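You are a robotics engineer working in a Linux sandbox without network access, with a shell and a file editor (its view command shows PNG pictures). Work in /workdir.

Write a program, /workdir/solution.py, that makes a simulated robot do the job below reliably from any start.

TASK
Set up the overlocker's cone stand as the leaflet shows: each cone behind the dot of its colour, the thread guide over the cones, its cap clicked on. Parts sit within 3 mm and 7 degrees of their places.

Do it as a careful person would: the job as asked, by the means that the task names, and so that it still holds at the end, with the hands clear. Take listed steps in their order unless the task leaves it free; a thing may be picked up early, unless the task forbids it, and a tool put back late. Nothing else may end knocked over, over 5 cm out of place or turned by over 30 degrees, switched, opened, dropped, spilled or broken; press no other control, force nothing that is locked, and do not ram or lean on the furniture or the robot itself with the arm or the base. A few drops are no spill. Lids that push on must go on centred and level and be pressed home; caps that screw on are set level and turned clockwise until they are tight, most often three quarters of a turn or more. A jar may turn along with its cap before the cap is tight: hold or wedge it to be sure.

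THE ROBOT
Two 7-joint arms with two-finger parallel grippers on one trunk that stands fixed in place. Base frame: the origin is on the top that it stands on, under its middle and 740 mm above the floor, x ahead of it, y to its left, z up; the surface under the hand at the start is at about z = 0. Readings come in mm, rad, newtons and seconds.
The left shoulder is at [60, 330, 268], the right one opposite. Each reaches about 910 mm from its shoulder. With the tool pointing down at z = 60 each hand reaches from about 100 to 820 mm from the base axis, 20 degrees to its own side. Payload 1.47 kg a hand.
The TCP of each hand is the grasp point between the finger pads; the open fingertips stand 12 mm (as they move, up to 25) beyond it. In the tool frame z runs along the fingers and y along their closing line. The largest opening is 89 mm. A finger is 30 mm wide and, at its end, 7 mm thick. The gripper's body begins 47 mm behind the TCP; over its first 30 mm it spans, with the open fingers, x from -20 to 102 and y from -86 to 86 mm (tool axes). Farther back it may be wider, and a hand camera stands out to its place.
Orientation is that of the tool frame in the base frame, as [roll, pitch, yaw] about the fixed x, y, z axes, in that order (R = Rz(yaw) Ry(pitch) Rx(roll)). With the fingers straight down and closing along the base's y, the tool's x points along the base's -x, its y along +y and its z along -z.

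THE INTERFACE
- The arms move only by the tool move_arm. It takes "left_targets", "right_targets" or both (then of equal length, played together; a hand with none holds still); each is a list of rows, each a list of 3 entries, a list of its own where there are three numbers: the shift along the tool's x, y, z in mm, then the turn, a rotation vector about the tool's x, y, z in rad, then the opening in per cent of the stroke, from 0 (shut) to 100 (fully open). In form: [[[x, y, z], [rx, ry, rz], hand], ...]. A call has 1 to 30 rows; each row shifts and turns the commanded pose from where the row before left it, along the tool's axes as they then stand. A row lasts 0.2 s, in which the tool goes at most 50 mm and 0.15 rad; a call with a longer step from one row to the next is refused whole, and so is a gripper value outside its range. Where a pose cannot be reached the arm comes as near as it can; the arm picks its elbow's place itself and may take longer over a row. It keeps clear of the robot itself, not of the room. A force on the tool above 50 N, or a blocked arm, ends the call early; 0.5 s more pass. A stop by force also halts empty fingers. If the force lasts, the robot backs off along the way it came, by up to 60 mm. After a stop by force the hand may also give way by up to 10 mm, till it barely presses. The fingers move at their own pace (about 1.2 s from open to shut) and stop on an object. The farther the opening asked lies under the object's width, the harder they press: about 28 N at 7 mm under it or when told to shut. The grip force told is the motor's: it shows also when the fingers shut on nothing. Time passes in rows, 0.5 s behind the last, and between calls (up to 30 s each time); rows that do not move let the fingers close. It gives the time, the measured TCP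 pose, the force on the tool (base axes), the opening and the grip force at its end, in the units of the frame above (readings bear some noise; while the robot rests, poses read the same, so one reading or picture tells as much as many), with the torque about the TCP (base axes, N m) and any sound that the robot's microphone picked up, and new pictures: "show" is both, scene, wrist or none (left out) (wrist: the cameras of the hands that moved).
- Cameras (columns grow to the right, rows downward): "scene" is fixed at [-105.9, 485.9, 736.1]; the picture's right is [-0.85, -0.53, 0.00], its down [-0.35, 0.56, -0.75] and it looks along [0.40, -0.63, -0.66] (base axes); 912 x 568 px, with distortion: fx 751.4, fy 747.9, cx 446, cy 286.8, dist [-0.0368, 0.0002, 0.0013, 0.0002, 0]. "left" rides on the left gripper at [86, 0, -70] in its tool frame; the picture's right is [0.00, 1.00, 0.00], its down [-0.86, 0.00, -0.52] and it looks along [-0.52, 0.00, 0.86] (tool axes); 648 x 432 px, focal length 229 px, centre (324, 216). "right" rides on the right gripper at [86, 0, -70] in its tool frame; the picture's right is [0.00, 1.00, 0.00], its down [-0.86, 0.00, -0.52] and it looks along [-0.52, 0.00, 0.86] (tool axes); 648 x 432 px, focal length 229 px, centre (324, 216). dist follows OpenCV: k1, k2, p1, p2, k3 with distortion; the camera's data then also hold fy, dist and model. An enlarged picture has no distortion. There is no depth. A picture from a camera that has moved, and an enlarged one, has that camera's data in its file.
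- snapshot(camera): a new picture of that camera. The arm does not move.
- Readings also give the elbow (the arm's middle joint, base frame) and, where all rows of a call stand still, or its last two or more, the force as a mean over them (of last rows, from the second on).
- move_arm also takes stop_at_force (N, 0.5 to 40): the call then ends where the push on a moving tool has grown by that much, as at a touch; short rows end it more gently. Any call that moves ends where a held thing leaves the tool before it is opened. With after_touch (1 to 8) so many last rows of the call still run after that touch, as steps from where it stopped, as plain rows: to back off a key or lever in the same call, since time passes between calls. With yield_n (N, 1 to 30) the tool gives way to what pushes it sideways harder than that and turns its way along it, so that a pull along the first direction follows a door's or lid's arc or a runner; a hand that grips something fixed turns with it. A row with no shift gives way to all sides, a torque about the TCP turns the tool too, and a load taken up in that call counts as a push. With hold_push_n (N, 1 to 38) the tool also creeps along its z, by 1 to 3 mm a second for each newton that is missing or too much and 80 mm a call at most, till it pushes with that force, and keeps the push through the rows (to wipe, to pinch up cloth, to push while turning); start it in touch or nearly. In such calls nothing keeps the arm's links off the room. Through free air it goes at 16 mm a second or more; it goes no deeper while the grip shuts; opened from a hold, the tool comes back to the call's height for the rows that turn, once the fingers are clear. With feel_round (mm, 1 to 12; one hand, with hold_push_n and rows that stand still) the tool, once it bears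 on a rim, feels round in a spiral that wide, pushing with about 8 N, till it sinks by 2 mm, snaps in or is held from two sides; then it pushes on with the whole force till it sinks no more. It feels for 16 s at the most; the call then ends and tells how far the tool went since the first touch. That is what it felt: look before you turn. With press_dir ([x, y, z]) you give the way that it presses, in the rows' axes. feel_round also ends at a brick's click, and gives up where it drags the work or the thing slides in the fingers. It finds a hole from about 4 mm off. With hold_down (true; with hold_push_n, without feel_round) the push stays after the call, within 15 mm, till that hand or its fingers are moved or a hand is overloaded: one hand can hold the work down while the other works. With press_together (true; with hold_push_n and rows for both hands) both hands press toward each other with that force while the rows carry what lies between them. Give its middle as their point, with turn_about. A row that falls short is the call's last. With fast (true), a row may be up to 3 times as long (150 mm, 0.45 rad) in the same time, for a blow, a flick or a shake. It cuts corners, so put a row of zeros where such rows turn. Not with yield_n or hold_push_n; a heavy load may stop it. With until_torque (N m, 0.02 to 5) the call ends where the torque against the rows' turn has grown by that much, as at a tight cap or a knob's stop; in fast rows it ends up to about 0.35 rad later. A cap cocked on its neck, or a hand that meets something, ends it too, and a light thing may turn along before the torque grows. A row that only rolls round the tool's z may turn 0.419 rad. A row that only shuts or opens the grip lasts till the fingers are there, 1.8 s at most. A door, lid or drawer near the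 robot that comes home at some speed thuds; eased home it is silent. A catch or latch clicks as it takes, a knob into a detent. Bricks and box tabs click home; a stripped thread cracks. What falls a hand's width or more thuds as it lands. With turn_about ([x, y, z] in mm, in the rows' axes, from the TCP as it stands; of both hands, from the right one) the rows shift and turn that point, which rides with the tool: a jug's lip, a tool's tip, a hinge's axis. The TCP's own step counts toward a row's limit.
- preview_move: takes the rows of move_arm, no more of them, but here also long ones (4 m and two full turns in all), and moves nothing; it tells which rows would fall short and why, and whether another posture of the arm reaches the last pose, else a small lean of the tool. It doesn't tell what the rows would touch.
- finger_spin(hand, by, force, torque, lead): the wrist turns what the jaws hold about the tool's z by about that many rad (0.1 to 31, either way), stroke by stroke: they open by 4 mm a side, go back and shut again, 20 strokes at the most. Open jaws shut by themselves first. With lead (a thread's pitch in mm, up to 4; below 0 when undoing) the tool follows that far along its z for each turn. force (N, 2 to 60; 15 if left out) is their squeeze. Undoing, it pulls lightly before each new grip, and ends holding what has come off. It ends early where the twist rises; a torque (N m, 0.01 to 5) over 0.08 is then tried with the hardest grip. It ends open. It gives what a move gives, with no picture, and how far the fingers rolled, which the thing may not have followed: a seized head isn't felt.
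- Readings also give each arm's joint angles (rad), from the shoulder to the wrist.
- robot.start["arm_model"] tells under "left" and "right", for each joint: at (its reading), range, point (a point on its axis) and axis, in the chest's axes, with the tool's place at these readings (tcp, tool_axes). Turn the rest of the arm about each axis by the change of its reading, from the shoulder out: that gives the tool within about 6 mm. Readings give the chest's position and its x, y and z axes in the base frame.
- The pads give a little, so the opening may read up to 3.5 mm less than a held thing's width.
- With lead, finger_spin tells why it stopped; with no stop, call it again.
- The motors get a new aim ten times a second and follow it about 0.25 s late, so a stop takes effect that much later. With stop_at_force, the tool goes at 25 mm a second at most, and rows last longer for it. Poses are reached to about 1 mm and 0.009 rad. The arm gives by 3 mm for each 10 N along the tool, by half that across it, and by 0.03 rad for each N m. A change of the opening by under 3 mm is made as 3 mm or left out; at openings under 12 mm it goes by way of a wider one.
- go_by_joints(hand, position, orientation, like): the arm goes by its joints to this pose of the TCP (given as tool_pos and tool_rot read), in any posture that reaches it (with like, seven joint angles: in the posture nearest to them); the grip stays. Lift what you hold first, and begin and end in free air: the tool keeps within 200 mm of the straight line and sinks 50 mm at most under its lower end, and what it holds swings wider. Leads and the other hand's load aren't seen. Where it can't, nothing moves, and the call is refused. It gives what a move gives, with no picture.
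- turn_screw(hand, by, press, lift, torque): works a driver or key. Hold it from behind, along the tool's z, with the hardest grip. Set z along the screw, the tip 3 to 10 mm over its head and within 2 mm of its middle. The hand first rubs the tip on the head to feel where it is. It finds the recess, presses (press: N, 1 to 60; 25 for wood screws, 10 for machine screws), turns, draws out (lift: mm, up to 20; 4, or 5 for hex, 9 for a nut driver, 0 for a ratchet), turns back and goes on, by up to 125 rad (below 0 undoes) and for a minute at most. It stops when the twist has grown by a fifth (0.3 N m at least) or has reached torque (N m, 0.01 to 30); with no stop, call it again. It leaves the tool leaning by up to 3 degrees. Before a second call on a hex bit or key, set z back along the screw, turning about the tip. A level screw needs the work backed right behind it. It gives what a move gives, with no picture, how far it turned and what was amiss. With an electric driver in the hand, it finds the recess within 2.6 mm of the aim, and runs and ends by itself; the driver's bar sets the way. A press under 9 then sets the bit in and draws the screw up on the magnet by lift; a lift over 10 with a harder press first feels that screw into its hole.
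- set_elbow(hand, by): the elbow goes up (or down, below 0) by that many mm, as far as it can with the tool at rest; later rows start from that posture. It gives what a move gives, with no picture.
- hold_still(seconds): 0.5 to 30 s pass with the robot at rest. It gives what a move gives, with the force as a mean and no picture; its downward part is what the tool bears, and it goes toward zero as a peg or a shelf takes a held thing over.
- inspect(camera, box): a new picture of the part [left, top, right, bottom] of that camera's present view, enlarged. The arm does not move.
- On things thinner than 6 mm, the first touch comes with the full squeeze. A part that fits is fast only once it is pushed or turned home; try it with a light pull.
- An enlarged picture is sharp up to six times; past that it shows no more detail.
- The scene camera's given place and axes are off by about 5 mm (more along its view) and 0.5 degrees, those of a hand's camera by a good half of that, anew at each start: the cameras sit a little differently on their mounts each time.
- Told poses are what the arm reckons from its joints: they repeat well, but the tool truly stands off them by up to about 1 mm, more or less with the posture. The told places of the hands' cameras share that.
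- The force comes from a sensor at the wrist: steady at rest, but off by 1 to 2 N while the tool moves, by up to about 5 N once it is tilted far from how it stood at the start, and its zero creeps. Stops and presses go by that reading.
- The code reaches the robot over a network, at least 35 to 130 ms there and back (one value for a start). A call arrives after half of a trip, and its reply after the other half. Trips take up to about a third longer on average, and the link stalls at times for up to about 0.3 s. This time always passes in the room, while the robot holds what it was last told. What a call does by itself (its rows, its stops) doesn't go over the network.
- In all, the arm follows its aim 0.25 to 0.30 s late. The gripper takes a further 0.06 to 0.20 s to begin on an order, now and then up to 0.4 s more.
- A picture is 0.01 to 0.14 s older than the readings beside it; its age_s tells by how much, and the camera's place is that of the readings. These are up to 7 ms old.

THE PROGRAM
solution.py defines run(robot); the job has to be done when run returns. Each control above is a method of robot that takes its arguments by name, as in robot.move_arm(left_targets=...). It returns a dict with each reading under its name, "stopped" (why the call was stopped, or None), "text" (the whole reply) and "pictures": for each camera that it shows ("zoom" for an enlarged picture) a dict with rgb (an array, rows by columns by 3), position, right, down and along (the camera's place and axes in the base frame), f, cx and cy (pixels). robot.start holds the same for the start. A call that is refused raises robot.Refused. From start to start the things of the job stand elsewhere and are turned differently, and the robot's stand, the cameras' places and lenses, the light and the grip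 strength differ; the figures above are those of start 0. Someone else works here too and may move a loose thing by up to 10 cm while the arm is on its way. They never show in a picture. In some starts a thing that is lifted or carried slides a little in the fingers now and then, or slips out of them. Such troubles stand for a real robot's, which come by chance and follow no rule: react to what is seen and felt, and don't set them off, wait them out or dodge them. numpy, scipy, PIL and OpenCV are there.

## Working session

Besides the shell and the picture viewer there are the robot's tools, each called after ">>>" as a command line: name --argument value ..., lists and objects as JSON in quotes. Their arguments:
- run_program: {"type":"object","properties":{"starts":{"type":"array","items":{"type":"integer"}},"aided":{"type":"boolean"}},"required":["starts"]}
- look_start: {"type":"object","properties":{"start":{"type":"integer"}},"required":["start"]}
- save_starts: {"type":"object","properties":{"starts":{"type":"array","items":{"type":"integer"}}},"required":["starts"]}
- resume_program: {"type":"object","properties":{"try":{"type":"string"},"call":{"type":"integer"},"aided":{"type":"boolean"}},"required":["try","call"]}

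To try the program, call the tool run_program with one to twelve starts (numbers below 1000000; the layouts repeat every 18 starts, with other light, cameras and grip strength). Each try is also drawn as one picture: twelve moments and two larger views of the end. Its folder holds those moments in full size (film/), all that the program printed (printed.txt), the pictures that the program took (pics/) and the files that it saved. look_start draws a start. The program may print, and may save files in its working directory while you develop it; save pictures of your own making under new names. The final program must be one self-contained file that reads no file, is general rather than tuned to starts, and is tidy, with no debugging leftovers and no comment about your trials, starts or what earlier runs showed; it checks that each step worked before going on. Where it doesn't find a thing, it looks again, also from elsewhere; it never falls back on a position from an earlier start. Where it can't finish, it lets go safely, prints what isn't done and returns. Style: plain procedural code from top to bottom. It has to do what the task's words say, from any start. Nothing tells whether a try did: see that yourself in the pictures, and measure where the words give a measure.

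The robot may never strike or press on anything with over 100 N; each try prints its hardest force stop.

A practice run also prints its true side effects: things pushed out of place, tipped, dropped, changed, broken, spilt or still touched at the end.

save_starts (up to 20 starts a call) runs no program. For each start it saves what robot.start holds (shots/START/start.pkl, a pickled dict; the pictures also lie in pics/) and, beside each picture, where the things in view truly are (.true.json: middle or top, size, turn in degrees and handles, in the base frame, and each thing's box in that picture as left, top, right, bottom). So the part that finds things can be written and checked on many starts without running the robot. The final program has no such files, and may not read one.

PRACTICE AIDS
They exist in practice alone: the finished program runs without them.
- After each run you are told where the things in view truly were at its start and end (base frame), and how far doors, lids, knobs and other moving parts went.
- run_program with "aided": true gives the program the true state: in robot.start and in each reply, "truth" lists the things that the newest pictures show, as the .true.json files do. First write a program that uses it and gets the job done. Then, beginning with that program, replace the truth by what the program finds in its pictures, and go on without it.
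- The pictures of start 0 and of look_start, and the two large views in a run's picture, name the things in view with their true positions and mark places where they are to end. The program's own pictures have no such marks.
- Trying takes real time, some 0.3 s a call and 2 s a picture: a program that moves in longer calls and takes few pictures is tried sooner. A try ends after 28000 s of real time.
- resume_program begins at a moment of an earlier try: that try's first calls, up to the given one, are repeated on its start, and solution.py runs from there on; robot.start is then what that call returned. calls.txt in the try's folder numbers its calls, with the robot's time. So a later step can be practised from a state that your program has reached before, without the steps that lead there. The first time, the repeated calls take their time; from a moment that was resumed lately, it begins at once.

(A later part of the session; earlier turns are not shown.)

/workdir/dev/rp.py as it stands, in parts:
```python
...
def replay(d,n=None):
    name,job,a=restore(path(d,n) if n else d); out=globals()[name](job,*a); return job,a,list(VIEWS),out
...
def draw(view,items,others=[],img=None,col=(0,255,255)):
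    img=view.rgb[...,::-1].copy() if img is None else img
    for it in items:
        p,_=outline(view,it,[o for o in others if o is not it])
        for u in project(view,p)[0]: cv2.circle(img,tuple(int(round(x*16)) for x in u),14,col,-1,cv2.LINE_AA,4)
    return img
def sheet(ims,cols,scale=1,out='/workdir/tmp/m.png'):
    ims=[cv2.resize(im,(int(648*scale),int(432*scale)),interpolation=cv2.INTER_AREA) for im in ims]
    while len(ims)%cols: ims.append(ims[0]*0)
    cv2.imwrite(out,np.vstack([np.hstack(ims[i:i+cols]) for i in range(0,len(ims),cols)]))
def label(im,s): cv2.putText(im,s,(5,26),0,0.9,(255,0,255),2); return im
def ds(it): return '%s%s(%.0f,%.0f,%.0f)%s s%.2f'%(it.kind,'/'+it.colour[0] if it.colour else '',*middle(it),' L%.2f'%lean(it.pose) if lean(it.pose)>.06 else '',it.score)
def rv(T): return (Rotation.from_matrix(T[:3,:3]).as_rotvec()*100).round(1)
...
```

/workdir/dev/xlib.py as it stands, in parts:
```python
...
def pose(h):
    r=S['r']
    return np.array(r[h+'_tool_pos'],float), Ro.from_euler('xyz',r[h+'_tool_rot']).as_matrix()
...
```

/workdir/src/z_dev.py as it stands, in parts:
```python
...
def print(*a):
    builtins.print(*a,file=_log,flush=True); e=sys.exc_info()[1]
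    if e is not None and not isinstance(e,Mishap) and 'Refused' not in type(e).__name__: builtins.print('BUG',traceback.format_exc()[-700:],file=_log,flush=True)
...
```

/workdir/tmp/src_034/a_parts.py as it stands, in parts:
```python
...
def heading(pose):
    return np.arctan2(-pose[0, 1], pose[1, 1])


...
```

```bash
cd /workdir; cat src/c1_fit.py src/c3_look.py
```

```text
# ---------------------------------------------------------------- fitting a shape to pictures

BODIES = {kind: [np.unique(ConvexHull(np.vstack([ring[::1 + len(ring) // 40] for ring in rings])).equations.round(4), axis=0)
                 for rings, _ in shape] for kind, shape in SHAPES.items()}


def project(view, points):
    """The pixels where points show, and how many pixels make a millimetre there."""
    local = (points - view.camera[:3, 3]) @ view.camera[:3, :3]
    scale = view.f / np.maximum(local[..., 2:], 5)
    return local[..., :2] * scale + view.centre, scale[..., 0]


def sample(image, pixels):
    return cv2.remap(image, pixels.astype(np.float32), None, cv2.INTER_LINEAR)


def blot(mask, pixels):
    cv2.fillConvexPoly(mask, cv2.convexHull(pixels.round().astype(np.int32)), 0)


def view_of(job, hand, reply):
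    """A hand camera's picture, with where it was taken from and which of it is clear of the hand."""
    picture = reply['pictures'].get('zoom') or reply['pictures'][hand]
    camera = shift(*picture['position'])
    camera[:3, :3] = np.c_[picture['right'], picture['down'], picture['along']]
    view = SimpleNamespace(hand=hand, camera=camera @ job.mounts[hand], f=picture['f'], rgb=picture['rgb'],
                           centre=np.array([picture['cx'], picture['cy']]) - 0.5, edges={}, tints={},
                           clear=np.pad(np.ones(np.subtract(picture['rgb'].shape[:2], 6), np.float32), 3))
    half = job.now[hand + '_grip_width'] / 2
    finger = np.vstack([oblong(31, 10, fingertips(2 * half) + 1, 0, half + 4.5),
                        oblong(33, 26, -25, 0, half + 12.5), oblong(33, 26, -60, 0, half + 12.5)])
    knuckle = np.vstack([oblong(38, 24, -12, 0, half + 16), oblong(38, half + 30, -60, 0, half / 2 + 35)])
    palm = np.vstack(block(72, 130, -80, -46, -4))
    for corners in (finger, finger * [1, -1, 1], knuckle, knuckle * [1, -1, 1], palm):
        blot(view.clear, project(view, moved(tool_pose(job, hand), corners))[0])
    return view


def is_behind(eye, points, pose, planes):
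    """Which of the points a convex body hides from the eye."""
    heights = moved(inverse(pose), np.vstack([eye, points])) @ planes[:, :3].T + planes[:, 3] + 0.25
    start, end = heights[0], heights[1:]
    crossing = start / (start - end + 1e-9)
    enters = np.where(start > 0, np.where(end > 0, 2, crossing), 0).max(axis=1)
    leaves = np.where((start <= 0) & (end > 0), crossing, 1).min(axis=1)
    return enters < leaves


def in_sight(view, points, items):
    """Which of the points are in the picture and hidden neither by the hand nor by these things."""
    pixels, _ = project(view, points)
    seen = sample(view.clear, pixels[None])[0] > 0.5
    low, high = pixels[seen].min(axis=0, initial=1e6), pixels[seen].max(axis=0, initial=-1e6)
    for item in items:
        covered, _ = project(view, moved(item.pose, CORNERS[item.kind]))
        if (covered.min(axis=0) < high).all() and (covered.max(axis=0) > low).all():
            for planes in BODIES[item.kind]:
                seen[seen] = ~is_behind(view.camera[:3, 3], points[seen], item.pose, planes)
    return seen


def outline(view, item, others):
    """Points on the edges that a thing shows in a picture, and the pixel directions across these edges."""
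    lines = []
    for rings, edges in SHAPES[item.kind]:
        corners = np.vstack(rings)
        pixels, _ = project(view, moved(item.pose, corners))
        lines += [corners[cv2.convexHull(pixels.astype(np.float32), returnPoints=False)[:, 0]]] + edges
    lines = [moved(item.pose, along_edges(line, max(2.5, np.ptp(CORNERS[item.kind]) / 100))) for line in lines]
    starts, ends = np.vstack(lines), np.vstack([np.roll(line, -1, axis=0) for line in lines])
    seen = in_sight(view, (starts + ends) / 2, [item] + others)
    along = unit(project(view, ends[seen])[0] - project(view, starts[seen])[0])
    return (starts + ends)[seen] / 2, along[:, ::-1] * [1, -1]


def edge_strength(view, blur, pixels, across):
    """How clearly, from 0 to 1, the picture changes in the direction `across` at each row of pixels."""
    blur = round(max(1.0, blur))
    if blur not in view.edges:
        smooth = cv2.GaussianBlur(view.rgb + np.float32(12), (0, 0), blur)
        level = cv2.GaussianBlur(smooth, (0, 0), 2 * blur)
        red, green, blue = np.moveaxis((cv2.Sobel(smooth, -1, 1, 0) + 1j * cv2.Sobel(smooth, -1, 0, 1)) / level, 2, 0)
        squares = (0.3 * blur) ** 2 * ((red + green + blue) ** 2 / 9 + 2 * (red - green) ** 2 + 2 * (blue - green) ** 2)
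        view.edges[blur] = np.dstack([squares.real, squares.imag]).astype(np.float32)
    doubled = np.c_[across[:, 0] ** 2 - across[:, 1] ** 2, 2 * across[:, 0] * across[:, 1]]
    step = np.sqrt(np.maximum(0, np.einsum('ijk,ik->ij', sample(view.edges[blur], pixels), doubled)))
    return step / (step + 0.1)


def match_edges(view, item, others, reach):
    """Pairs the thing's outline with the nearest edges of the picture, up to `reach` mm away.

    Gives the points, the normals of the planes through the eye that they should lie in, and the
    weights of these pairs; None where the thing is out of sight.
    """
    points, across = outline(view, item, others)
    if len(points) < 8:
        return None
    pixels, scale = project(view, points)
    steps = np.linspace(-1, 1, 25)
    probes = pixels[:, None] + across[:, None] * (np.maximum(reach * scale, 1.5)[:, None] * steps)[..., None]
    strength = edge_strength(view, np.median(scale) * reach / 7, probes, across)
    peaks = (strength >= np.roll(strength, 1, axis=1)) & (strength >= np.roll(strength, -1, axis=1))
    merit = (strength * peaks * np.exp(-steps ** 2))[:, 1:-1]
    found = probes[np.arange(len(points)), merit.argmax(axis=1) + 1]
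    normals = np.c_[across, -np.sum(across * (found - view.centre), axis=1) / view.f] @ view.camera[:3, :3].T
    return SimpleNamespace(view=view, points=points, across=across, normals=normals, weights=merit.max(axis=1),
                           noise=np.maximum(reach / 4, 0.5 / scale))


def misfit(match, motion):
    """The weighted gaps between matched edges once the thing has moved; wild ones count for little."""
    gaps = np.sum((moved(motion, match.points) - match.view.camera[:3, 3]) * match.normals, axis=1) / match.noise
    return match.weights * gaps / np.sqrt(1 + gaps ** 2 / 2) * np.sqrt(min(1, 60 / len(gaps)))


def change_in(frame, change):
    """The motion in the base frame for a shift and a turn in this frame's axes."""
    return frame @ shift(*change[:3]) @ turn(*change[3:]) @ inverse(frame)


def scan(views, item, others, frame, span):
    """Shifts the thing, by up to `span` along the frame's axes, to where its outline meets most edges."""
    step = max(1.2, max(span) / (8 if min(span) else 12))
    grid = np.stack(np.meshgrid(*[step * np.arange(-(size // step), size // step + 1) for size in span]), axis=-1)
    shifts = grid.reshape(-1, 3) @ frame[:3, :3].T
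    score = -0.03 * np.linalg.norm(shifts, axis=1) / max(span)
    for view in views:
        points, across = outline(view, item, others)
        if len(points) >= 8:
            few = slice(None, None, 1 + len(points) // 200)
            pixels, scale = project(view, points[few, None] + shifts)
            score += edge_strength(view, 0.5 * step * np.median(scale), pixels, across[few]).mean(axis=0)
    item.pose = shift(*shifts[score.argmax()]) @ item.pose


def fit(views, item, others, frame, slack, span=None):
    """Moves the thing so that its outline lies on the pictures' edges. Returns how well it does, 0 to 1.

    `slack` tells how far off the thing's pose is likely to be, as shifts along and turns about the
    axes of `frame`; `span` asks for a wider search first.
    """
    guess = item.pose
    if span:
        scan(views, item, others, frame, span)
    frame = item.pose @ inverse(guess) @ frame
    start, slack, amounts = item.pose, np.array(slack, float), np.zeros(6)
    for reach in (4, 2.5, 2.5, 1.5, 1.0, 0.7):
        matches = [match for view in views for match in [match_edges(view, item, others, reach)] if match]
        if not matches:
            return 0.0
        undo = start @ inverse(item.pose)

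        def residuals(amounts):
            motion = change_in(frame, amounts * slack) @ undo
            return np.concatenate([misfit(match, motion) for match in matches] + [amounts])

        amounts = least_squares(residuals, amounts, method='lm', max_nfev=40).x
        item.pose = change_in(frame, amounts * slack) @ start
    return np.concatenate([match.weights for match in matches]).mean()


def calibrate(job, hand, views):
    """Works out how a camera really sits on its mount, from its pictures of the plate from all round."""
    for span in (18, 5):
        sights = []
        for view in views:
            seen = thing('plate', job.plate.pose)
            if fit([view], seen, [], seen.pose, (5, 5, 10, 0.01, 0.01, 0.01), (span, span, span)) > 0.33:
                sights.append((match_edges(view, seen, [], 1.5), inverse(seen.pose)))

        def poses(amounts):
            return (change_in(np.eye(4), amounts[:6] * (4, 4, 10, 0.006, 0.006, 0.006)),
                    change_in(job.plate.pose, amounts[6:] * (8, 8, 0, 0, 0, 0.03)) @ job.plate.pose)

        def residuals(amounts):
            mount, pose = poses(amounts)
            return np.concatenate([misfit(match, match.view.camera @ inverse(match.view.camera @ mount) @ pose @ undo)
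                                   for match, undo in sights] + [amounts])

        mount, job.plate.pose = poses(least_squares(residuals, np.zeros(12)).x)
        job.mounts[hand] = job.mounts[hand] @ mount
        for view in views:
            view.camera = view.camera @ mount


# ---------------------------------------------------------------- looking

REACH = (-150, -1000), (800, 1000)          # the corners of the area that is searched
OVERVIEW = {'right': (-1.25, -0.35, 0.55), 'left': (-0.75, 0.15)}       # bearings to look from
PARTS = ([('cone', colour, 1) for colour in COLOURS]
         + [(kind, None, count) for kind, count in (('holder', 4), ('guide', 1), ('felt', 4), ('thick mast', 1),
                                                    ('thin mast', 1), ('pin', 4), ('cap', 1))])


def look(job, hand):
    return view_of(job, hand, job.robot.snapshot(camera=hand))


def look_thoroughly(job, hand):
    """A picture, and enlargements of the part of it that lies ahead of the fingers."""
    boxes = [[30, 20, 354, 236], [294, 20, 618, 236]]
    return [look(job, hand)] + [view_of(job, hand, job.robot.inspect(camera=hand, box=box)) for box in boxes]


def look_closely(job, hand, points, margin):
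    """An enlarged picture of these points, with a margin in mm around them."""
    wide = job.lenses[hand]
    wide.camera = tool_pose(job, hand) @ wide.on_tool @ job.mounts[hand]
    pixels, scale = project(wide, points)
    low, high = (pixels - margin * scale[:, None]).min(axis=0), (pixels + margin * scale[:, None]).max(axis=0)
    frame = np.array(wide.rgb.shape[1::-1])
    half = frame / 2 * np.clip(((high - low) / frame).max(), 1 / 6, 1)
    centre = np.clip((low + high) / 2, half, frame - half)
    box = [int(edge) for edge in (*(centre - half), *(centre + half))]
    return view_of(job, hand, job.robot.inspect(camera=hand, box=box))


def head(item):
    """Points on as much of a part as a close look takes in."""
    points = SKINS[item.kind]
    top = [0, 0, HANDLING[item.kind].height]
    reach = {'guide': 62, 'thick mast': 70, 'thin mast': 70}.get(item.kind, 999) if lean(item.pose) < 0.5 else 999
    return moved(item.pose, points[np.linalg.norm(points - top, axis=1) < reach])


def overview(job, variant):
    """Pictures of the whole table from high up; each variant takes them from other places."""
    views = []
    for hand, angles in OVERVIEW.items():
        for angle in angles:
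            twist = np.pi + (0, 1.3, -1.3)[variant % 3]
            pose = around(hand, angle + 0.2 * (variant % 2), 380, max(340, job.tallest + 90), twist)
            job.opening[hand] = STROKE
            travel(job, hand, pose, False)
            set_fingers(job, hand, STROKE)
            views += look_thoroughly(job, hand) if variant else [look(job, hand)]
    return views


def round_the_plate(job, hand):
    """Pictures of the plate from two heights and from all sides."""
    spot = min((job.plate.pose @ shift(0, y) for y in (-76, -38, 0, 38, 76)), key=lambda pose: abs(radius(hand, pose) - 400))
    views = []
    for z, twist in ((240, 0.6), (190, 0.6), (190, 2.2), (240, np.pi), (190, -2.2), (190, -0.6), (240, -1.5)):
        pose = around(hand, bearing(hand, spot), radius(hand, spot), spot[2, 3] + z, twist)
        if posture(hand, pose, False):
            travel(job, hand, pose, False)
            views.append(look(job, hand))
    line(job, hand, shift(z=60) @ job.aim[hand])
    return views


def measure_mat(job, views):
    """Finds the mat anew, now that the plate and the cameras are known."""
    job.built = [job.plate]
    job.mat.pose = (hunches(job, views, ground_grid(job, *REACH), 'mat', 'olive', 0, 1) + [job.mat.pose])[0]
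    fit(views, job.mat, job.built, job.mat.pose, (3, 3, 0.1, 0, 0, 0.01), (20, 20, 0))
    job.built = [job.mat, job.plate]


def table_in(job, views):
    """The outline of the table top: the patch of its colour that lies round the mat."""
    grid = ground_grid(job, *REACH)
    on_mat = cv2.dilate((grid[..., 2] > 0).astype(np.uint8), np.ones((21, 21)))
    wood = on_mat | (votes(job, views, grid, 'table', [0]) > 0.6)
    _, patches = cv2.connectedComponents(cv2.erode(wood, np.ones((7, 7))))
    top = np.vstack([grid[patches == patches[grid[..., 2] > 0].max()],
                     moved(job.mat.pose, CORNERS['mat'] * [1.6, 1.2, 0])])
    return cv2.convexHull(top[:, :2].astype(np.float32))


def leaflet_in(job, views):
    """Points on the leaflet: the sheet that leans away behind the mat. It is placed by the paper's near edge."""
    x, y = np.meshgrid(np.arange(215, 345, CELL), np.arange(-420, 420, CELL))
    grid = moved(job.plate.pose, np.dstack([x, y, np.zeros_like(x)])) * [1, 1, 0]
    paper = cv2.blur(votes(job, views, grid, 'white', [0]), (3, 3)) > 0.5
    rows = np.flatnonzero(paper.any(axis=1))
    if len(rows) < 20:
        return np.zeros((0, 3))
    near, along = x[rows, paper[rows].argmax(axis=1)], y[rows, 0]
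    slant = max(np.linspace(-0.15, 0.15, 31), key=lambda slant: np.sum(
        np.abs(near - slant * along - np.median(near - slant * along)) < 4))
    ahead = near - slant * along
    ends = along[np.abs(ahead - np.median(ahead)) < 8][[0, -1]]
    up, side = np.reshape(np.meshgrid(np.arange(0, 260, 16), np.arange(ends[0] - 4, ends[1] + 12, 12)), (2, -1))
    return moved(job.plate.pose, np.c_[np.median(ahead) + slant * side + 0.5 * up, side, up]) - [0, 0, job.plate.pose[2, 3]]


def dots_in(job, views):
    """The colours of the plate's dots, in the order of the pins."""
    hues = {'red': (1, 0.17), 'blue': (-0.3, 0.9), 'green': (-0.9, -0.4), 'yellow': (0.17, -1)}
    seen = []
    for y in SLOTS:
        points = moved(job.plate.pose, disc(3, PLATE, DOT, y)[::5])
        seen.append(sum((sample(log_colours(view.rgb) - job.whites[view.hand], project(view, points)[0][None])
                         [0, in_sight(view, points, []), :2]).sum(axis=0) for view in views))
    return max(permutations(COLOURS), key=lambda order: sum(unit(hue) @ hues[name] for hue, name in zip(seen, order)))


def take_note(job, views, low, high):
    """Brings the list of loose parts up to date with these pictures, between two corners of the table."""
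    for item in job.things:
        inside = (middle(item)[:2] > low).all() and (middle(item)[:2] < high).all()
        if inside and TINT_OF.get(item.kind) != 'steel' and fill(job, views, item) < 0.4:
            forget(job, item)
    grid = ground_grid(job, low, high)
    for kind, colour, count in PARTS:
        is_wanted = job.wanted == (kind, colour)
        known = [item for item in job.things if not (is_wanted and is_doubtful(job, item))] + job.built
        missing = count - sum((item.kind, item.colour) == (kind, colour) for item in known)
        if missing > 0:
            job.things += find(job, views, grid, kind, colour, missing, homes(job, kind) + [job.seat] * is_wanted)
    take_stock(job)


def find_stands(job, views):
    """Finds the wooden stands that parts come in. The guide hides its rests, so they are found by way of it."""
    corners = moved(job.mat.pose, CORNERS['mat'])
    grid = ground_grid(job, corners.min(axis=0), corners.max(axis=0))
    for kind in ('rack', 'tall block', 'low block'):
        job.built += find(job, views, grid, kind)
    places = hunches(job, views, grid + [0, 0, REST], 'guide', 'white', 0, 3)
    job.built += [thing('rests', shift(z=-REST) @ guide.pose) for guide in find(job, views, grid, 'guide', places=places)]


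def get_bearings(job):
    """Finds the fixed things, calibrates both hand cameras on the plate, and finds the parts."""
    for hand in SHOULDERS:
        job.lenses[hand] = view_of(job, hand, job.robot.start)
        job.lenses[hand].on_tool = inverse(tool_pose(job, hand)) @ job.lenses[hand].camera
    views, job.table = [], np.float32(oblong(*np.ptp(REACH, axis=0), 0, *np.mean(REACH, axis=0))[:, :2])
    for variant in range(3):
        views += overview(job, variant)
        own = [view for view in views if view.hand == 'right']
        balance(job, 'right', own)
        job.built = []
        for kind in ('mat', 'plate'):
            job.built += find(job, own, ground_grid(job, *REACH), kind)
        if len(job.built) == 2:
            break
    else:
        raise Mishap('the mat and the base plate are not to be seen')
    job.mat, job.plate = job.built
    for hand in ('left', 'right'):
        views += round_the_plate(job, hand)
        own = [view for view in views if view.hand == hand]
        calibrate(job, hand, own)
        balance(job, hand, own)
    measure_mat(job, views)
    job.table, job.clutter, job.dots = table_in(job, views), leaflet_in(job, views), dots_in(job, views)
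    job.wall = job.table[..., 0].max()
    find_stands(job, views)
    take_note(job, views, *REACH)


def survey(job, variant):
    take_note(job, overview(job, variant), *REACH)


def look_around(job, hand):
    """Searches the table under the hand from three sides."""
    spot, views = job.aim[hand], []
    set_fingers(job, hand, STROKE)
    distance = np.clip(radius(hand, spot), 300, job.wall - 220)
    for twist in (sideways(job, hand), np.pi, -sideways(job, hand)):
        pose = around(hand, bearing(hand, spot), distance, max(260, job.tallest + 80), twist)
        travel(job, hand, pose, False)
        views += look_thoroughly(job, hand)
    take_note(job, views, spot[:2, 3] - 400, spot[:2, 3] + 400)


def look_again(job, plan):
    """Checks from above that the things around a part are as they were. Returns whether the part is."""
    spot = middle(plan.item)
    take_note(job, [look(job, plan.hand)], spot[:2] - 200, spot[:2] + 200)
    for item in job.things:
        if item.kind == plan.item.kind and np.linalg.norm(middle(item) - spot) < 10:
            item.pose, plan.item = plan.item.pose, item
            return True
    return False


def measure_loose(job, hand, item):
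    """Measures a loose part from close by. Returns whether it is there; if not, it is forgotten."""
    forget(job, item)
    expected = thing(item.kind, item.pose)
    views = [look_closely(job, hand, head(item), 18)]
    if item.kind == 'guide' and not is_at_home(job, item):
        views.append(look(job, hand))
    lies_free = item.kind in STANDS_ALONE or item.kind == 'guide' or lean(item.pose) > 0.9
    if is_rod(item):
        fit_rod(job, views, item)
    else:
        settle(job, views, item, 15, lies_free)
    if not lies_free:
        item.score = fit(views, item, beside(job, item), item.pose @ shift(z=10), (0.5, 0.5, 0.2, 0.02, 0.02, 0.05))
    elif item.score < 0.62 and not is_rod(item):
        unsettle(job, views, item, expected.pose)
    if item.kind == 'cap' or item.kind in ('felt', 'holder') and item.score < 0.55:
        rethink(job, views, item)
    if item.kind != 'guide':
        item.score *= credit(job, views, item)
    if lies_free and item.score < 0.55:
        grid = ground_grid(job, middle(expected)[:2] - 120, middle(expected)[:2] + 120)
        for other in find(job, views, grid, item.kind, item.colour):
            if other.score > item.score + 0.03:
                item.pose, item.score = other.pose, other.score
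    if item.kind == 'cap' and is_reversed(views[0], item, expected.pose):
        item.pose = end_for_end(item)
    if item.score > 0.42:
        job.things.append(item)
    else:
        job.refuted.append(expected)
    take_stock(job)
    return item.score > 0.42


def measure_grip(job, plan, jolted=False):
    """Measures how the held part lies in the fingers, where it may have slid, or swung after a jolt."""
    tool, kind = tool_pose(job, plan.hand), plan.item.kind
    squeezed = job.now[plan.hand + '_grip_width'] / 54 if kind == 'felt' else 1
    start, pads = tool @ np.diag([1, squeezed, 1, 1]) @ inverse(plan.grip), tool @ shift(z=15)
    held = thing(kind, start)
    views = [look_closely(job, plan.hand, head(held) if kind == 'guide' else moved(start, SKINS[kind]), 14)]
    in_line = plan.grip[2, 2] < -0.98
    held.score = fit(views, held, [], pads, (1, 0.3, 4, 0.004, 0.025, 0.004) if in_line else (3, 0.3, 3, 0.01, 0.08, 0.01),
                     (1.2 if in_line else 6, 0, 12))
    for angle in (0, 0.2, -0.2, 0.45, -0.45) if held.score < 0.55 and (jolted or not in_line) else ():
        trial = thing(kind, change_in(pads, (0, 0, 0, 0, angle, 0)) @ start)
        trial.score = fit(views, trial, [], pads, (3, 0.3, 3, 0.01, 0.1, 0.01), (18, 0, 14)) - 0.1
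        held = max(held, trial, key=lambda option: option.score)
    if held.score > 0.36:
        plan.grip = plan.grip @ inverse(tool) @ start @ inverse(held.pose) @ tool


def fit_pin(job, views, pin, slot, others):
    """Fits a pin in the plate, where it can lean any way within the play of its hole."""
    pivot = seat_of(job, 'pin', slot) @ shift(z=10)
    trials = [thing('pin', pivot @ turn(*tilt) @ shift(z=-10)) for tilt in [(0, 0, 0), *disc(0.04, 0)[::5]]]
    for trial in trials:
        trial.score = fit(views, trial, others, pivot, (0.4, 0.4, 0.1, 0.02, 0.02, 0))
    best = max(trials, key=lambda trial: trial.score - 0.3 * lean(trial.pose))
    pin.pose, pin.score = best.pose, best.score


def fit_guide(job, views, guide, others):
    """Fits the guide on its masts, which lean with it."""
    guide.score = fit(views, guide, others, guide.pose, (2, 2, 0.2, 0.015, 0.015, 0.01), (8, 8, 0))
    foot = seat_of(job, 'thick mast', 0)
    x, y, z = moved(inverse(foot), guide.pose[:3, 3])
    job.fitted['thin mast', 0].pose = foot @ turn(-y / z, x / z) @ shift(z=FOOT['thin mast'])


def measure_seat(job, plan, slot):
    """Measures what the held part is to go on, as its hand sees it from where it is."""
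    hand, kind = plan.hand, plan.item.kind
    held = thing(kind, tool_pose(job, hand) @ inverse(plan.grip))
    seat = seat_of(job, kind, slot)
    mouth = moved(seat, disc(18, HANDLING[kind].depth))
    base = job.fitted.get((RESTS_ON[kind], slot))
    if RESTS_ON[kind] in ('plate', 'pin'):
        mark = disc(42, PLATE, -8, SLOTS[slot]) if kind == 'cone' else disc(4, PLATE, DOT, SLOTS[slot])
        points = mouth if kind == 'thick mast' else np.vstack([mouth, moved(job.plate.pose, mark)])
        views = [look_closely(job, hand, points, 12)]
        before = job.plate.pose
        fit(views, job.plate, beside(job, job.plate) + [held], seat, (2, 2, 0.1, 0, 0, 0.002), (5, 5, 0))
        for item in job.fitted.values():
            item.pose = job.plate.pose @ inverse(before) @ item.pose
        if base:
            fit_pin(job, views, base, slot, beside(job, base) + [held])
    else:
        views = [look_closely(job, hand, np.vstack([mouth, mouth - [0, 0, 35]]), 14)]
        if kind == 'cap':
            guide = job.fitted['guide', 0]
            fit_guide(job, views, guide, beside(job, guide) + [held])
        else:
            fit(views, base, beside(job, base) + [held], base.pose @ shift(z=10), (1.5, 1.5, 0.1, 0.015, 0.015, 0.01), (7, 7, 0))
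    job.seat = seat_of(job, kind, slot)


def sits(job, hand, placed, slot):
    """Whether a part that was let go shows in its place; its pose is then the measured one."""
    play = 8 if placed.kind == 'guide' else 3
    if placed.kind == 'guide':
        placed.pose = change_in(placed.pose, SAG) @ placed.pose
    seat = middle(placed)
    views = [look_closely(job, hand, head(placed), 10 + play)]
    if placed.kind == 'pin':
        fit_pin(job, views, placed, slot, beside(job, placed))
    elif placed.kind == 'guide':
        fit_guide(job, views, placed, beside(job, placed))
    else:
        placed.score = fit(views, placed, beside(job, placed), placed.pose, (0.75, 0.75, 0.2, 0.015, 0.015, 0.01), (3, 3, 0))
    return placed.score > (0.38 if placed.kind == 'guide' else 0.48) and np.linalg.norm(middle(placed) - seat) < play + 1
```

```bash
cd /workdir; cat src/c2_find.py; cat dev/rp.py
```

```text
# ---------------------------------------------------------------- finding things by their colour

CELL = 3.0                                  # the table is searched in squares of this size

# The lowest and the highest redness, blueness and brightness of each tint, against white.
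TINTS = {
    'white': ((-0.13, -0.07, -0.65), (0.07, 0.18, 9)),
    'steel': ((-0.14, -0.07, -1.6), (0.2, 0.25, 9)),
    'dark': ((-0.14, -0.11, -9), (0.14, 0.3, -0.55)),
    'olive': ((-0.45, -0.26, -9), (-0.15, 0, -0.1)),
    'table': ((0.01, -0.35, -9), (0.2, -0.06, 9)),
    'wood': ((0.12, -0.55, -9), (0.33, -0.18, 9)),
    'orange': ((0.27, -9, -9), (0.8, -0.3, 9)),
    'red': ((0.85, -0.3, -9), (9, 9, 9)),
    'blue': ((-0.7, 0.45, -9), (0.2, 9, 9)),
    'green': ((-9, -9, -9), (-0.6, 0, 9)),
    'yellow': ((0, -9, -9), (0.31, -0.8, 9)),
}
TINT_OF = {'mat': 'olive', 'plate': 'white', 'rack': 'wood', 'low block': 'wood', 'tall block': 'wood',
           'pin': 'steel', 'felt': 'dark', 'holder': 'orange', 'thick mast': 'steel',
           'thin mast': 'steel', 'guide': 'white', 'cap': 'dark'}

# By how much a thing may be tipped over when it is at rest.
RESTS = {'pin': [0, 1.571], 'felt': [0, 1.571], 'holder': [0, 1.692, np.pi], 'cone': [0, 1.669],
         'thick mast': [0, 1.556], 'thin mast': [0, 1.524], 'cap': [0, 1.571, np.pi]}
TOPS = {'pin': 100, 'thick mast': 165, 'thin mast': 89}         # the height of the face that shows upright steel


def log_colours(rgb):
    """Redness, blueness and brightness, such that a change of light only adds a constant."""
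    red, green, blue = np.moveaxis(np.log(rgb + np.float32(4)), -1, 0)
    return np.stack([red - green, blue - green, green], axis=-1)


def balance(job, hand, views):
    """Learns what white looks like in one camera: as the lightest patches that are not burnt out."""
    pixels = np.vstack([view.rgb[:len(view.rgb) // 2].reshape(-1, 3) for view in views])
    pixels = pixels[pixels.max(axis=1) < 250]
    lightness = pixels.min(axis=1)
    job.whites[hand] = np.median(log_colours(pixels[lightness >= np.percentile(lightness, 97)]), axis=0)
    for view in views:
        view.tints = {}


def has_tint(job, view, colours, tint):
    return cv2.inRange(colours - job.whites[view.hand], *np.array(TINTS[tint], float)) > 0


def stands_out(job, view, colours):
    """Where a picture differs from the coloured mat or table round it, or is darker than the white plate."""
    size = 1 + 2 * int(view.f / 12)
    background = log_colours(cv2.medianBlur(view.rgb, size))
    differs = np.linalg.norm((colours - background) * [1, 1, 0.8], axis=2) > 0.1
    differs = np.uint8(differs & ~has_tint(job, view, background, 'steel'))
    darker = np.uint8(cv2.morphologyEx(colours[..., 2], cv2.MORPH_BLACKHAT, np.ones((size, size))) > 0.3)
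    off_plate = np.ones_like(darker)
    blot(differs, project(view, moved(job.plate.pose, np.vstack(block(89, 307, 0, PLATE, -7))))[0])
    blot(off_plate, project(view, moved(job.plate.pose, oblong(83, 301, PLATE, -7)))[0])
    return np.where(off_plate, differs, cv2.morphologyEx(darker, cv2.MORPH_CLOSE, np.ones((size // 9, size // 9)))) > 0


def tinted(job, view, tint):
    """1 where the picture has this tint. Steel also has to stand out from what it lies on."""
    if tint not in view.tints:
        colours = log_colours(cv2.GaussianBlur(view.rgb, (0, 0), 0.7))
        mask = has_tint(job, view, colours, tint)
        if tint == 'white':                     # burnt-out and very dim pixels have no hue to go by
            mask |= view.rgb.min(axis=2) > 225
        elif tint == 'dark':
            mask |= colours[..., 2] < job.whites[view.hand][2] - 2.1
        elif tint == 'steel':
            mask &= stands_out(job, view, colours)
        view.tints[tint] = np.packbits(mask)
    return np.unpackbits(view.tints[tint], count=view.clear.size).reshape(view.clear.shape).astype(np.float32)


def ground(job, points, margin=0.0):
    """The height of the table, or of the mat or the plate, under these points or within a margin of them."""
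    heights = np.zeros(points.shape[:-1])
    for item in job.built:
        if item.kind in ('mat', 'plate'):
            (low, high), _ = SHAPES[item.kind][0]
            level = moved(inverse(item.pose), points)[..., :2]
            inside = ((level > low[2, :2] - margin) & (level < low[0, :2] + margin)).all(axis=-1)
            heights[inside] = np.maximum(heights[inside], item.pose[2, 3] + high[0, 2])
    return heights


def ground_grid(job, low, high):
    """Points all over the ground between two corners."""
    x, y = np.meshgrid(np.arange(low[0], high[0], CELL), np.arange(low[1], high[1], CELL))
    grid = np.dstack([x, y, np.zeros_like(x)])
    grid[..., 2] = ground(job, grid)
    return grid


def bare(view, known):
    """1 where a picture shows neither the hand nor one of the known things; the mat and the plate are ground."""
    clear = view.clear.copy()
    for item in known:
        for rings, _ in SHAPES[item.kind][item.kind in ('mat', 'plate'):]:
            blot(clear, project(view, moved(item.pose, np.vstack(rings)))[0])
    return cv2.erode(clear, np.ones((2 + int(view.f / 80),) * 2))


def votes(job, views, grid, tint, heights, known=()):
    """For each point of the grid, the share of the pictures that show the tint at all these heights over it."""
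    total, weight = np.zeros((2, *grid.shape[:2]), np.float32)
    for view in views:
        clear = bare(view, known)
        spots = [project(view, grid + [0, 0, height]) for height in heights]
        seen = np.min([sample(clear, pixels) for pixels, _ in spots], axis=0) * spots[0][1] ** 2
        total += seen * np.min([sample(tinted(job, view, tint), pixels) for pixels, _ in spots], axis=0)
        weight += seen
    return total / (weight + 0.02)


def room_at(job, point):
    """How far a point is inside the part of the table where loose things can be."""
    return min(cv2.pointPolygonTest(job.table, point[:2], True), point[0] + 25, job.wall - 110 - point[0],
               np.linalg.norm(list(FEET.values()) - point[:2], axis=1).min() - 60,
               np.min(np.linalg.norm(job.clutter[:, :2] - point[:2], axis=1) - 0.3 * job.clutter[:, 2], initial=999) - 3)


def resting(kind, tip):
    """The pose of a thing that rests tipped over by this angle, with its main body over the origin."""
    pose = turn(y=tip) @ shift(*-MIDDLES[kind])
    return shift(z=-moved(pose, CORNERS[kind])[:, 2].min()) @ pose


def is_round(kind, pose):
    """Whether a thing in this pose looks the same however it is turned about the vertical."""
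    return len(SHAPES[kind][0][0][0]) > 4 and bool(abs(pose[2, 2]) > 0.8)


def hunches(job, views, grid, kind, tint, tip, count):
    """The poses in which a thing's footprint best covers patches of its tint on the table."""
    rest = resting(kind, tip)
    bodies = [moved(rest, np.vstack(rings)) for rings, _ in SHAPES[kind]]
    size, height = np.linalg.norm(np.vstack(bodies)[:, :2], axis=1).max(), bodies[0][:, 2].max()
    heights = [0.2 * height, 0.85 * height] if height > 30 else [0.8 * height]
    if kind in TOPS and not tip:
        heights = [TOPS[kind]]
    shares = votes(job, views, grid, tint, heights, job.things + job.built + COLUMNS)
    half = int(size / CELL) + 5
    yaws = [0] if is_round(kind, rest) else np.arange(0, np.pi, min(0.26, 8 / size))
    flips = [0] if is_round(kind, rest) or kind in (*TOPS, 'felt') else [0, np.pi]
    if kind in COMES_IN.values():
        yaws = [heading(job.plate.pose)]        # the wooden stands lie square with the plate
    best, best_yaw = np.zeros((2, *shares.shape), np.float32)
    for yaw in yaws:
        free = np.ones((2 * half + 1, 2 * half + 1), np.float32)
        for body in bodies:
            blot(free, moved(turn(z=yaw), body)[:, :2] / CELL + half)
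        footprint, margin = 1 - free, free - cv2.erode(free, np.ones((7, 7)))
        kernel = footprint / footprint.sum() - margin / margin.sum()
        score = cv2.filter2D(shares, -1, kernel, borderType=cv2.BORDER_CONSTANT)
        best_yaw[score > best], best = yaw, np.maximum(best, score)
    peaks = np.argwhere((best == cv2.dilate(best, np.ones((11, 11)))) & (best > 0.12))
    peaks = [tuple(peak) for peak in peaks if room_at(job, grid[tuple(peak)]) > 0]
    return [shift(*grid[peak]) @ turn(z=best_yaw[peak] + flip) @ rest
            for peak in sorted(peaks, key=lambda peak: -best[peak])[:count] for flip in flips]


def homes(job, kind):
    """Where a kind of part stands in its wooden stand."""
    spots = [shift(0, y) for y in RACK] if kind == 'pin' else [shift(z=REST * (kind == 'guide'))]
    return [item.pose @ spot for item in job.built if item.kind == COMES_IN.get(kind) for spot in spots]


def is_at_home(job, item):
    return lean(item.pose) < 0.5 and any(apart(home, item.pose) < 6 for home in homes(job, item.kind))


def is_doubtful(job, item):
    return item.score < DOUBTFUL - 0.1 * is_at_home(job, item)


def beside(job, item):
    """Everything that is known but this thing, and but the mat, which hides nothing."""
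    return [other for other in job.things + job.built + COLUMNS if other is not item and other.kind != 'mat']


def inner_points(item):
    corners = moved(item.pose, np.vstack([along_edges(ring, 20)[::1 + len(ring) // 10]
                                          for ring in SHAPES[item.kind][0][0]]))
    return np.vstack([middle(item) + share * (corners - middle(item)) for share in (0.5, 0.8)])


def best_views(job, views, item):
    """The few pictures that show a good part of a thing largest."""
    points = inner_points(item)
    shares = np.array([in_sight(view, points, beside(job, item)).mean() for view in views])
    merits = shares * (shares > 0.3) * [project(view, middle(item))[1] for view in views]
    return [views[index] for index in np.argsort(merits)[::-1][:4] if merits[index] > 0.3 * merits.max()]


def fill(job, views, item):
    """How much of a thing shows its tint, 0 to 1; 1 where the pictures show too little of it to tell."""
    points, count, shown = inner_points(item), 0, []
    for view in views:
        seen = in_sight(view, points, beside(job, item))
        count += seen.sum()
        if item.kind == 'cone':                 # its tube is of another colour
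            seen &= ~is_behind(view.camera[:3, 3], points, item.pose, BODIES['cone'][1])
        shown += list(sample(tinted(job, view, item.colour or TINT_OF[item.kind]), project(view, points)[0][None])[0, seen])
    return np.mean(shown) if shown and count > 0.6 * len(points) else 1.0


def land(job, item):
    """Moves a thing up or down till it rests on what is under it. Returns by how much."""
    points = moved(item.pose, SKINS[item.kind])
    lift = -points[:, 2].min()
    for other in job.things + job.built:
        corners = moved(other.pose, CORNERS[other.kind])
        if (corners.min(axis=0) < points.max(axis=0))[:2].all() and (corners.max(axis=0) > points.min(axis=0))[:2].all():
            for planes in BODIES[other.kind]:
                x, y, z = other.pose[:3, :3] @ planes[:, :3].T
                outside = moved(inverse(other.pose), points) @ planes[:, :3].T + planes[:, 3] + 3 * np.hypot(x, y)
                upward = z > -0.01
                ways_out = -outside / np.where(upward, np.maximum(z, 0.01), z)
                top, bottom = ways_out[:, upward].min(axis=1), ways_out[:, ~upward].max(axis=1)
                lift = top[(top > bottom) & (bottom < 15)].max(initial=lift)
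    item.pose = shift(z=lift) @ item.pose
    return abs(lift)


def settle(job, views, item, span, lies_free, tilted=False):
    """Fits a thing at about the lean that it is thought to have. One that lies free must rest on something."""
    spin, others = 0.1 * (not is_round(item.kind, item.pose)), beside(job, item)
    slack = (3, 3, 4, 0.15, 0.15, spin) if tilted else (3, 3, 0.4, 0.008, 0.008, spin)
    item.score = fit(views, item, others, shift(*middle(item)), slack, (span, span, 0))
    lift = land(job, item) if lies_free else 0
    if 1 < lift < 30:
        slack = (3, 3, 0.4, 0.01 + 0.03 * tilted, 0.01 + 0.03 * tilted, spin)
        item.score = fit(views, item, others, shift(*middle(item)), slack, (2 + lift, 2 + lift, 0))
        lift = land(job, item)
    item.score *= lift < 3.5


def lay(job, rod):
    """Tips a fallen pin or mast about its middle till it rests as low as it can."""
    across = unit(np.cross(rod.pose[:3, 2], [0, 0, 1]))
    for step in (0.09, 0.02):
        trials = [thing(rod.kind, change_in(shift(*middle(rod)), (0, 0, 0, *across * step * count)) @ rod.pose)
                  for count in range(-4, 5)]
        for trial in trials:
            land(job, trial)
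        rod.pose = min(trials, key=lambda trial: middle(trial)[2]).pose


def fit_rod(job, views, rod):
    """Fits a fallen pin or mast by its tint, as its edges are faint; they only tell its two ends apart.

    Its score is how much more of it shows as steel than of the ground round it.
    """
    length, half = HANDLING[rod.kind].height, HANDLING[rod.kind].girth / 2
    ahead, aside = np.reshape(np.meshgrid(np.linspace(-0.15, 1.15, 27), [-half - 7, -half - 3, -3, 0, 3, half + 3, half + 7]), (2, -1))
    inside = (np.abs(ahead - 0.5) < 0.49) & (np.abs(aside) < half)
    known = [item for item in beside(job, rod) if TINT_OF.get(item.kind) != 'wood']
    masks = [(view, np.dstack([np.ones_like(view.clear), tinted(job, view, 'steel')]) * bare(view, known)[..., None])
             for view in views]
    for step in (4, 2.5, 1):
        lay(job, rod)
        across = unit(np.cross(rod.pose[:3, 2], [0, 0, 1]))
        points = rod.pose[:3, 3] + np.outer(ahead * length, rod.pose[:3, 2]) + np.outer(aside, across)
        frame = shift(*middle(rod)) @ turn(z=np.arctan2(across[1], across[0]))
        motions = np.array([change_in(frame, step * np.array([0.6 * x, 1.5 * y, 0, 0, 0, 0.015 * yaw]))
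                            for x in range(-4, 5) for y in range(-6, 7) for yaw in range(-4, 5)])
        tried = points @ motions[:, :3, :3].transpose(0, 2, 1) + motions[:, None, :3, 3]
        seen, shown = np.moveaxis(sum(sample(mask, project(view, tried)[0]) for view, mask in masks), 2, 0)
        shares = shown / np.maximum(seen, 1)
        scores = (shares[:, inside].sum(axis=1) / np.maximum(np.minimum(seen, 1)[:, inside].sum(axis=1), 0.8 * inside.sum())
                  - shares[:, ~inside].mean(axis=1))
        rod.pose = motions[scores.argmax()] @ rod.pose
    lay(job, rod)
    rod.score = scores.max()
    if rod.kind != 'pin' and rod.score > 0.3:
        ends = [thing(rod.kind, pose) for pose in (rod.pose, end_for_end(rod))]
        for end in ends:
            settle(job, views, end, 5, True)
        rod.pose = max(ends, key=lambda end: end.score).pose


def unsettle(job, views, item, guess):
    """Tries whether a thing leans on something instead, from several tilts; it takes a clearly better fit."""
    centre, to_beat = middle(thing(item.kind, guess)), item.score + 0.03
    sight = views[0].camera[:3, 3] - centre
    gentle = disc(0.35 if item.kind in STANDS_ALONE else 0.15, 0)[::8]
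    steep = disc(0.75, 0)[::5] if item.kind == 'felt' else []
    for tilt in [(0, 0, 0), *gentle, *steep]:
        trial = thing(item.kind, shift(*centre) @ turn(*tilt) @ shift(*-centre) @ guess)
        if np.linalg.norm(tilt) > 0.5:
            trial.pose = shift(*sight / sight[2] * 15) @ trial.pose
        settle(job, views, trial, 10, True, True)
        if 0.36 < trial.score < 0.65:
            settle(job, views, trial, 4, True, True)
        if trial.score > to_beat:
            item.pose, item.score, to_beat = trial.pose, trial.score, trial.score
        if trial.score > 0.6:
            break


def rethink(job, views, item):
    """Tries all the ways in which a stubby thing can rest where it is, and takes the one that fits best."""
    spot, to_beat = shift(*middle(item)[:2]), item.score + 0.04
    for rest in (resting(item.kind, tip) for tip in RESTS[item.kind]):
        for yaw in [0] if is_round(item.kind, rest) else np.arange(16) * np.pi / 8:
            trial = thing(item.kind, spot @ turn(z=yaw) @ rest)
            land(job, trial)
            settle(job, views, trial, 10, True)
            if trial.score > to_beat:
                item.pose, item.score, to_beat = trial.pose, trial.score, trial.score


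def is_reversed(view, cap, before):
    """Whether a cap is fitted end for end: by the hole in its foot if an end shows, or else by how it was before."""
    facing = unit(view.camera[:3, 3] - middle(cap)) @ cap.pose[:3, 2]
    if abs(facing) < 0.45:
        return cap.pose[:3, 2] @ before[:3, 2] < 0
    rings = np.stack([disc(size, HANDLING['cap'].height * (facing > 0)) for size in np.arange(4, 6.6, 0.5)], axis=1)
    pixels, scale = project(view, moved(cap.pose, rings))
    along = unit(np.roll(pixels[:, 0], 1, axis=0) - np.roll(pixels[:, 0], -1, axis=0))
    has_hole = edge_strength(view, 0.3 * scale.mean(), pixels, along[:, ::-1] * [1, -1]).max(axis=1).mean() > 0.49
    return has_hole == (facing > 0)


def is_rod(item):
    """Whether a thing is a pin or a mast that has fallen over."""
    return item.kind in TOPS and lean(item.pose) > 0.9


def credit(job, views, item):
    """How far a fit is to be believed, 0 to 1, by the tint inside it. Upright steel mirrors the ground, and is rare."""
    if item.kind in TOPS:
        return 1.0 if is_rod(item) or is_at_home(job, item) or item.pose[2, 3] > 40 else 0.85
    return np.sqrt(fill(job, views, item))


def overlap(item, other):
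    least = 25 if item.kind == other.kind else 0 if other.kind == 'pin' and lean(other.pose) < 0.1 else 10
    return np.linalg.norm(middle(item) - middle(other)) < least


def find(job, views, grid, kind, colour=None, wanted=1, places=()):
    """Up to `wanted` things of one kind that the pictures show and that are not known yet.

    They are looked for at the given places, and, until enough are found for sure, all over the grid.
    """
    known = [item for item in job.things + job.built if (item.kind in HANDLING) == (kind in HANDLING)]
    found = []
    for anywhere in (False, True):
        poses = places if not anywhere else [
            pose for tip in RESTS.get(kind, [0])
            for pose in hunches(job, views, grid, kind, colour or TINT_OF[kind], tip, wanted + (7 if kind in TOPS and tip else 3))]
        trials = [thing(kind, pose, colour) for pose in poses]
        shown = [(item, near, item.pose) for item in trials if (near := best_views(job, views, item))]
        lie_free = anywhere and kind in HANDLING
        for item, near, _ in shown:
            if is_rod(item):
                fit_rod(job, near, item)
            else:
                settle(job, near, item, 12, lie_free)
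        for item, near, guess in shown:
            may_lean = lie_free and kind not in TOPS and (kind != 'felt' or lean(guess) < 0.9)
            if may_lean and not any(other.score > 0.52 and overlap(item, other) for other in trials):
                unsettle(job, near, item, guess)
        for item, near, _ in shown:
            item.score *= 0.7 ** sum(overlap(item, other) and item.pose[:3, 2] @ other.pose[:3, 2] > 0.85
                                     for other in job.refuted)
            item.score *= 1 if room_at(job, middle(item)) > (45 if is_rod(item) else 5) else 0.5
            item.score *= credit(job, near, item)
        for item in sorted(trials, key=lambda item: -item.score):
            if item.score > (0.3 if kind in HANDLING else 0.12) and not any(overlap(item, other) for other in known + found):
                found.append(item)
        if sum(not is_doubtful(job, item) for item in found) >= wanted:
            break
    return sorted(found, key=lambda item: is_doubtful(job, item))[:wanted]
"""replay harness: job,args,views=replay('runs/021_start48',29)"""
import pickle,glob,os,sys,time,numpy as np,cv2
from types import SimpleNamespace as NS
np.set_printoptions(precision=1,suppress=True,linewidth=200)
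for _f in 'a_parts b_motion c1_fit c2_find c3_look d_plan e_job'.split(): exec(compile(open(f'/workdir/src/{_f}.py').read(),_f,'exec'),globals())
class Ref(Exception): pass
def unpack(r):
    if r and r.get('pictures'): r=dict(r,pictures={k:dict(p,rgb=cv2.imdecode(p['rgb'],1)) for k,p in r['pictures'].items()})
    return r
class Fake:
    Refused=Ref
    def __init__(s,R,start): s.R=list(R); s.start=unpack(start)
    def __getattr__(s,name):
        def f(**k):
            r=s.R.pop(0)
            if r is None: raise Ref()
            return unpack(r)
        return f
VIEWS=[]; _vo=view_of
def view_of(*a): v=_vo(*a); VIEWS.append(v); return v
def path(d,n): return glob.glob(f'/workdir/runs/{d}/v{n:03d}_*.pkl')[0]
def restore(f):
    r=pickle.load(open(f,'rb')); job,a=pickle.loads(r['before']); job.robot=Fake(r['replies'],r['start']); VIEWS.clear()
    if not hasattr(job,'whites'): job.whites={}
    for i in job.built:
        if i.kind=='block': i.kind='low block'
    if job.built: take_stock(job)
    return r['name'],job,a
def replay(d,n=None):
    name,job,a=restore(path(d,n) if n else d); out=globals()[name](job,*a); return job,a,list(VIEWS),out
def pictures(d,n=None):
    """state before the call and its views, without running it"""
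    name,job,a=restore(path(d,n) if n else d); V=[]
    for r in job.robot.R:
        if r and r.get('pictures'):
            r=unpack(r); h=min(SHOULDERS,key=lambda h:np.linalg.norm(np.array(job.now[h+'_tool_pos'])-list(r['pictures'].values())[0]['position'])); V.append(_vo(job,h,r))
        elif r and 'left_tool_pos' in r: job.now=r
    return job,a,V
def draw(view,items,others=[],img=None,col=(0,255,255)):
    img=view.rgb[...,::-1].copy() if img is None else img
    for it in items:
        p,_=outline(view,it,[o for o in others if o is not it])
        for u in project(view,p)[0]: cv2.circle(img,tuple(int(round(x*16)) for x in u),14,col,-1,cv2.LINE_AA,4)
    return img
def sheet(ims,cols,scale=1,out='/workdir/tmp/m.png'):
    ims=[cv2.resize(im,(int(648*scale),int(432*scale)),interpolation=cv2.INTER_AREA) for im in ims]
    while len(ims)%cols: ims.append(ims[0]*0)
    cv2.imwrite(out,np.vstack([np.hstack(ims[i:i+cols]) for i in range(0,len(ims),cols)]))
def label(im,s): cv2.putText(im,s,(5,26),0,0.9,(255,0,255),2); return im
def ds(it): return '%s%s(%.0f,%.0f,%.0f)%s s%.2f'%(it.kind,'/'+it.colour[0] if it.colour else '',*middle(it),' L%.2f'%lean(it.pose) if lean(it.pose)>.06 else '',it.score)
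def rv(T): return (Rotation.from_matrix(T[:3,:3]).as_rotvec()*100).round(1)
_restore0=restore
def restore(f):
    name,job,a=_restore0(f); m='/workdir/tmp/mounts_%s.pkl'%f.split('/')[-2]
    if name!='get_bearings' and os.path.exists(m): job.mounts=pickle.load(open(m,'rb'))
    return name,job,a
_restore1=restore
def restore(f):
    name,job,a=_restore1(f)
    if name!='get_bearings' and not getattr(job,'wall',None): job.wall=job.plate.pose[0,3]+481; job.mat.pose=job.plate.pose@shift(75,0,0); job.mat.pose[2,3]=0
    return name,job,a
_restore2=restore
def restore(f):
    name,job,a=_restore2(f)
    if name=='get_bearings': job.wall=np.inf
    return name,job,a
_restore3=restore
def restore(f):
    name,job,a=_restore3(f); m='/workdir/tmp/clutter_%s.pkl'%f.split('/')[-2]
    if name!='get_bearings' and os.path.exists(m): job.clutter=pickle.load(open(m,'rb'))
    return name,job,a
```

```bash
cd /workdir; export OMP_NUM_THREADS=1 OPENBLAS_NUM_THREADS=1; cat > tmp/a.py <<'E'
exec(open('dev/rp.py').read())
ims=[]
for n in (107,110,113,128):
    job,a,V,out=replay('036_start178',n)
    it=a[1]
    print(n,ds(it),np.degrees(heading(it.pose)),it.pose[:3,3],rv(it.pose),[ (i.pose[:3,3],np.degrees(heading(i.pose))) for i in job.built if i.kind=='rests'])
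    for v in V[:2]: ims.append(label(draw(v,[it]+[i for i in job.built if i.kind=='rests']),str(n)))
sheet(ims,3)
E
python tmp/a.py; ls runs/036_start178 | head -30; grep -n "guide" runs/036_start178/printed.txt | tail -3; ls runs/036_start178/film
```

```text
107 guide(387,-51,26) s0.80 -0.0730185288167341 [437.2 -51.2  20.3] [ 0.1  0.5 -0.1] [(array([436.9, -51. ,   8.2]), np.float64(-0.02949217888378347))]
110 guide(412,-40,24) L0.09 s0.57 8.248495955117606 [461.4 -32.2  21.4] [ 8.4 -3.9 14.2] [(array([436.9, -51. ,   8.2]), np.float64(-0.02949217888378347))]
113 guide(408,-37,23) L0.15 s0.44 9.064207504635862 [457.9 -29.   24.9] [  7.7 -13.3  15.3] [(array([436.9, -51. ,   8.2]), np.float64(-0.02949217888378347))]
128 guide(410,-38,24) L0.09 s0.54 8.246990420173594 [459.6 -30.8  21.2] [ 8.2 -4.  14.2] [(array([436.9, -51. ,   8.2]), np.float64(-0.02949217888378347))]
calls.txt
film
film.png
log.txt
pics
printed.txt
solution.py
v001_get_bearings.pkl
v002_look_again.pkl
v003_measure_loose.pkl
v004_measure_grip.pkl
v005_measure_seat.pkl
v006_sits.pkl
v007_look_again.pkl
v008_measure_loose.pkl
v009_measure_grip.pkl
v010_measure_seat.pkl
v011_sits.pkl
v012_look_again.pkl
v013_measure_loose.pkl
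v014_measure_grip.pkl
v015_measure_seat.pkl
v016_sits.pkl
v017_look_again.pkl
v018_measure_loose.pkl
v019_measure_grip.pkl
v020_measure_seat.pkl
v021_sits.pkl
v022_look_again.pkl
v023_measure_loose.pkl
00_0s.png
01_42s.png
02_122s.png
03_174s.png
04_246s.png
05_341s.png
06_525s.png
07_726s.png
08_909s.png
09_1082s.png
10_1331s.png
11_1497s.png
```

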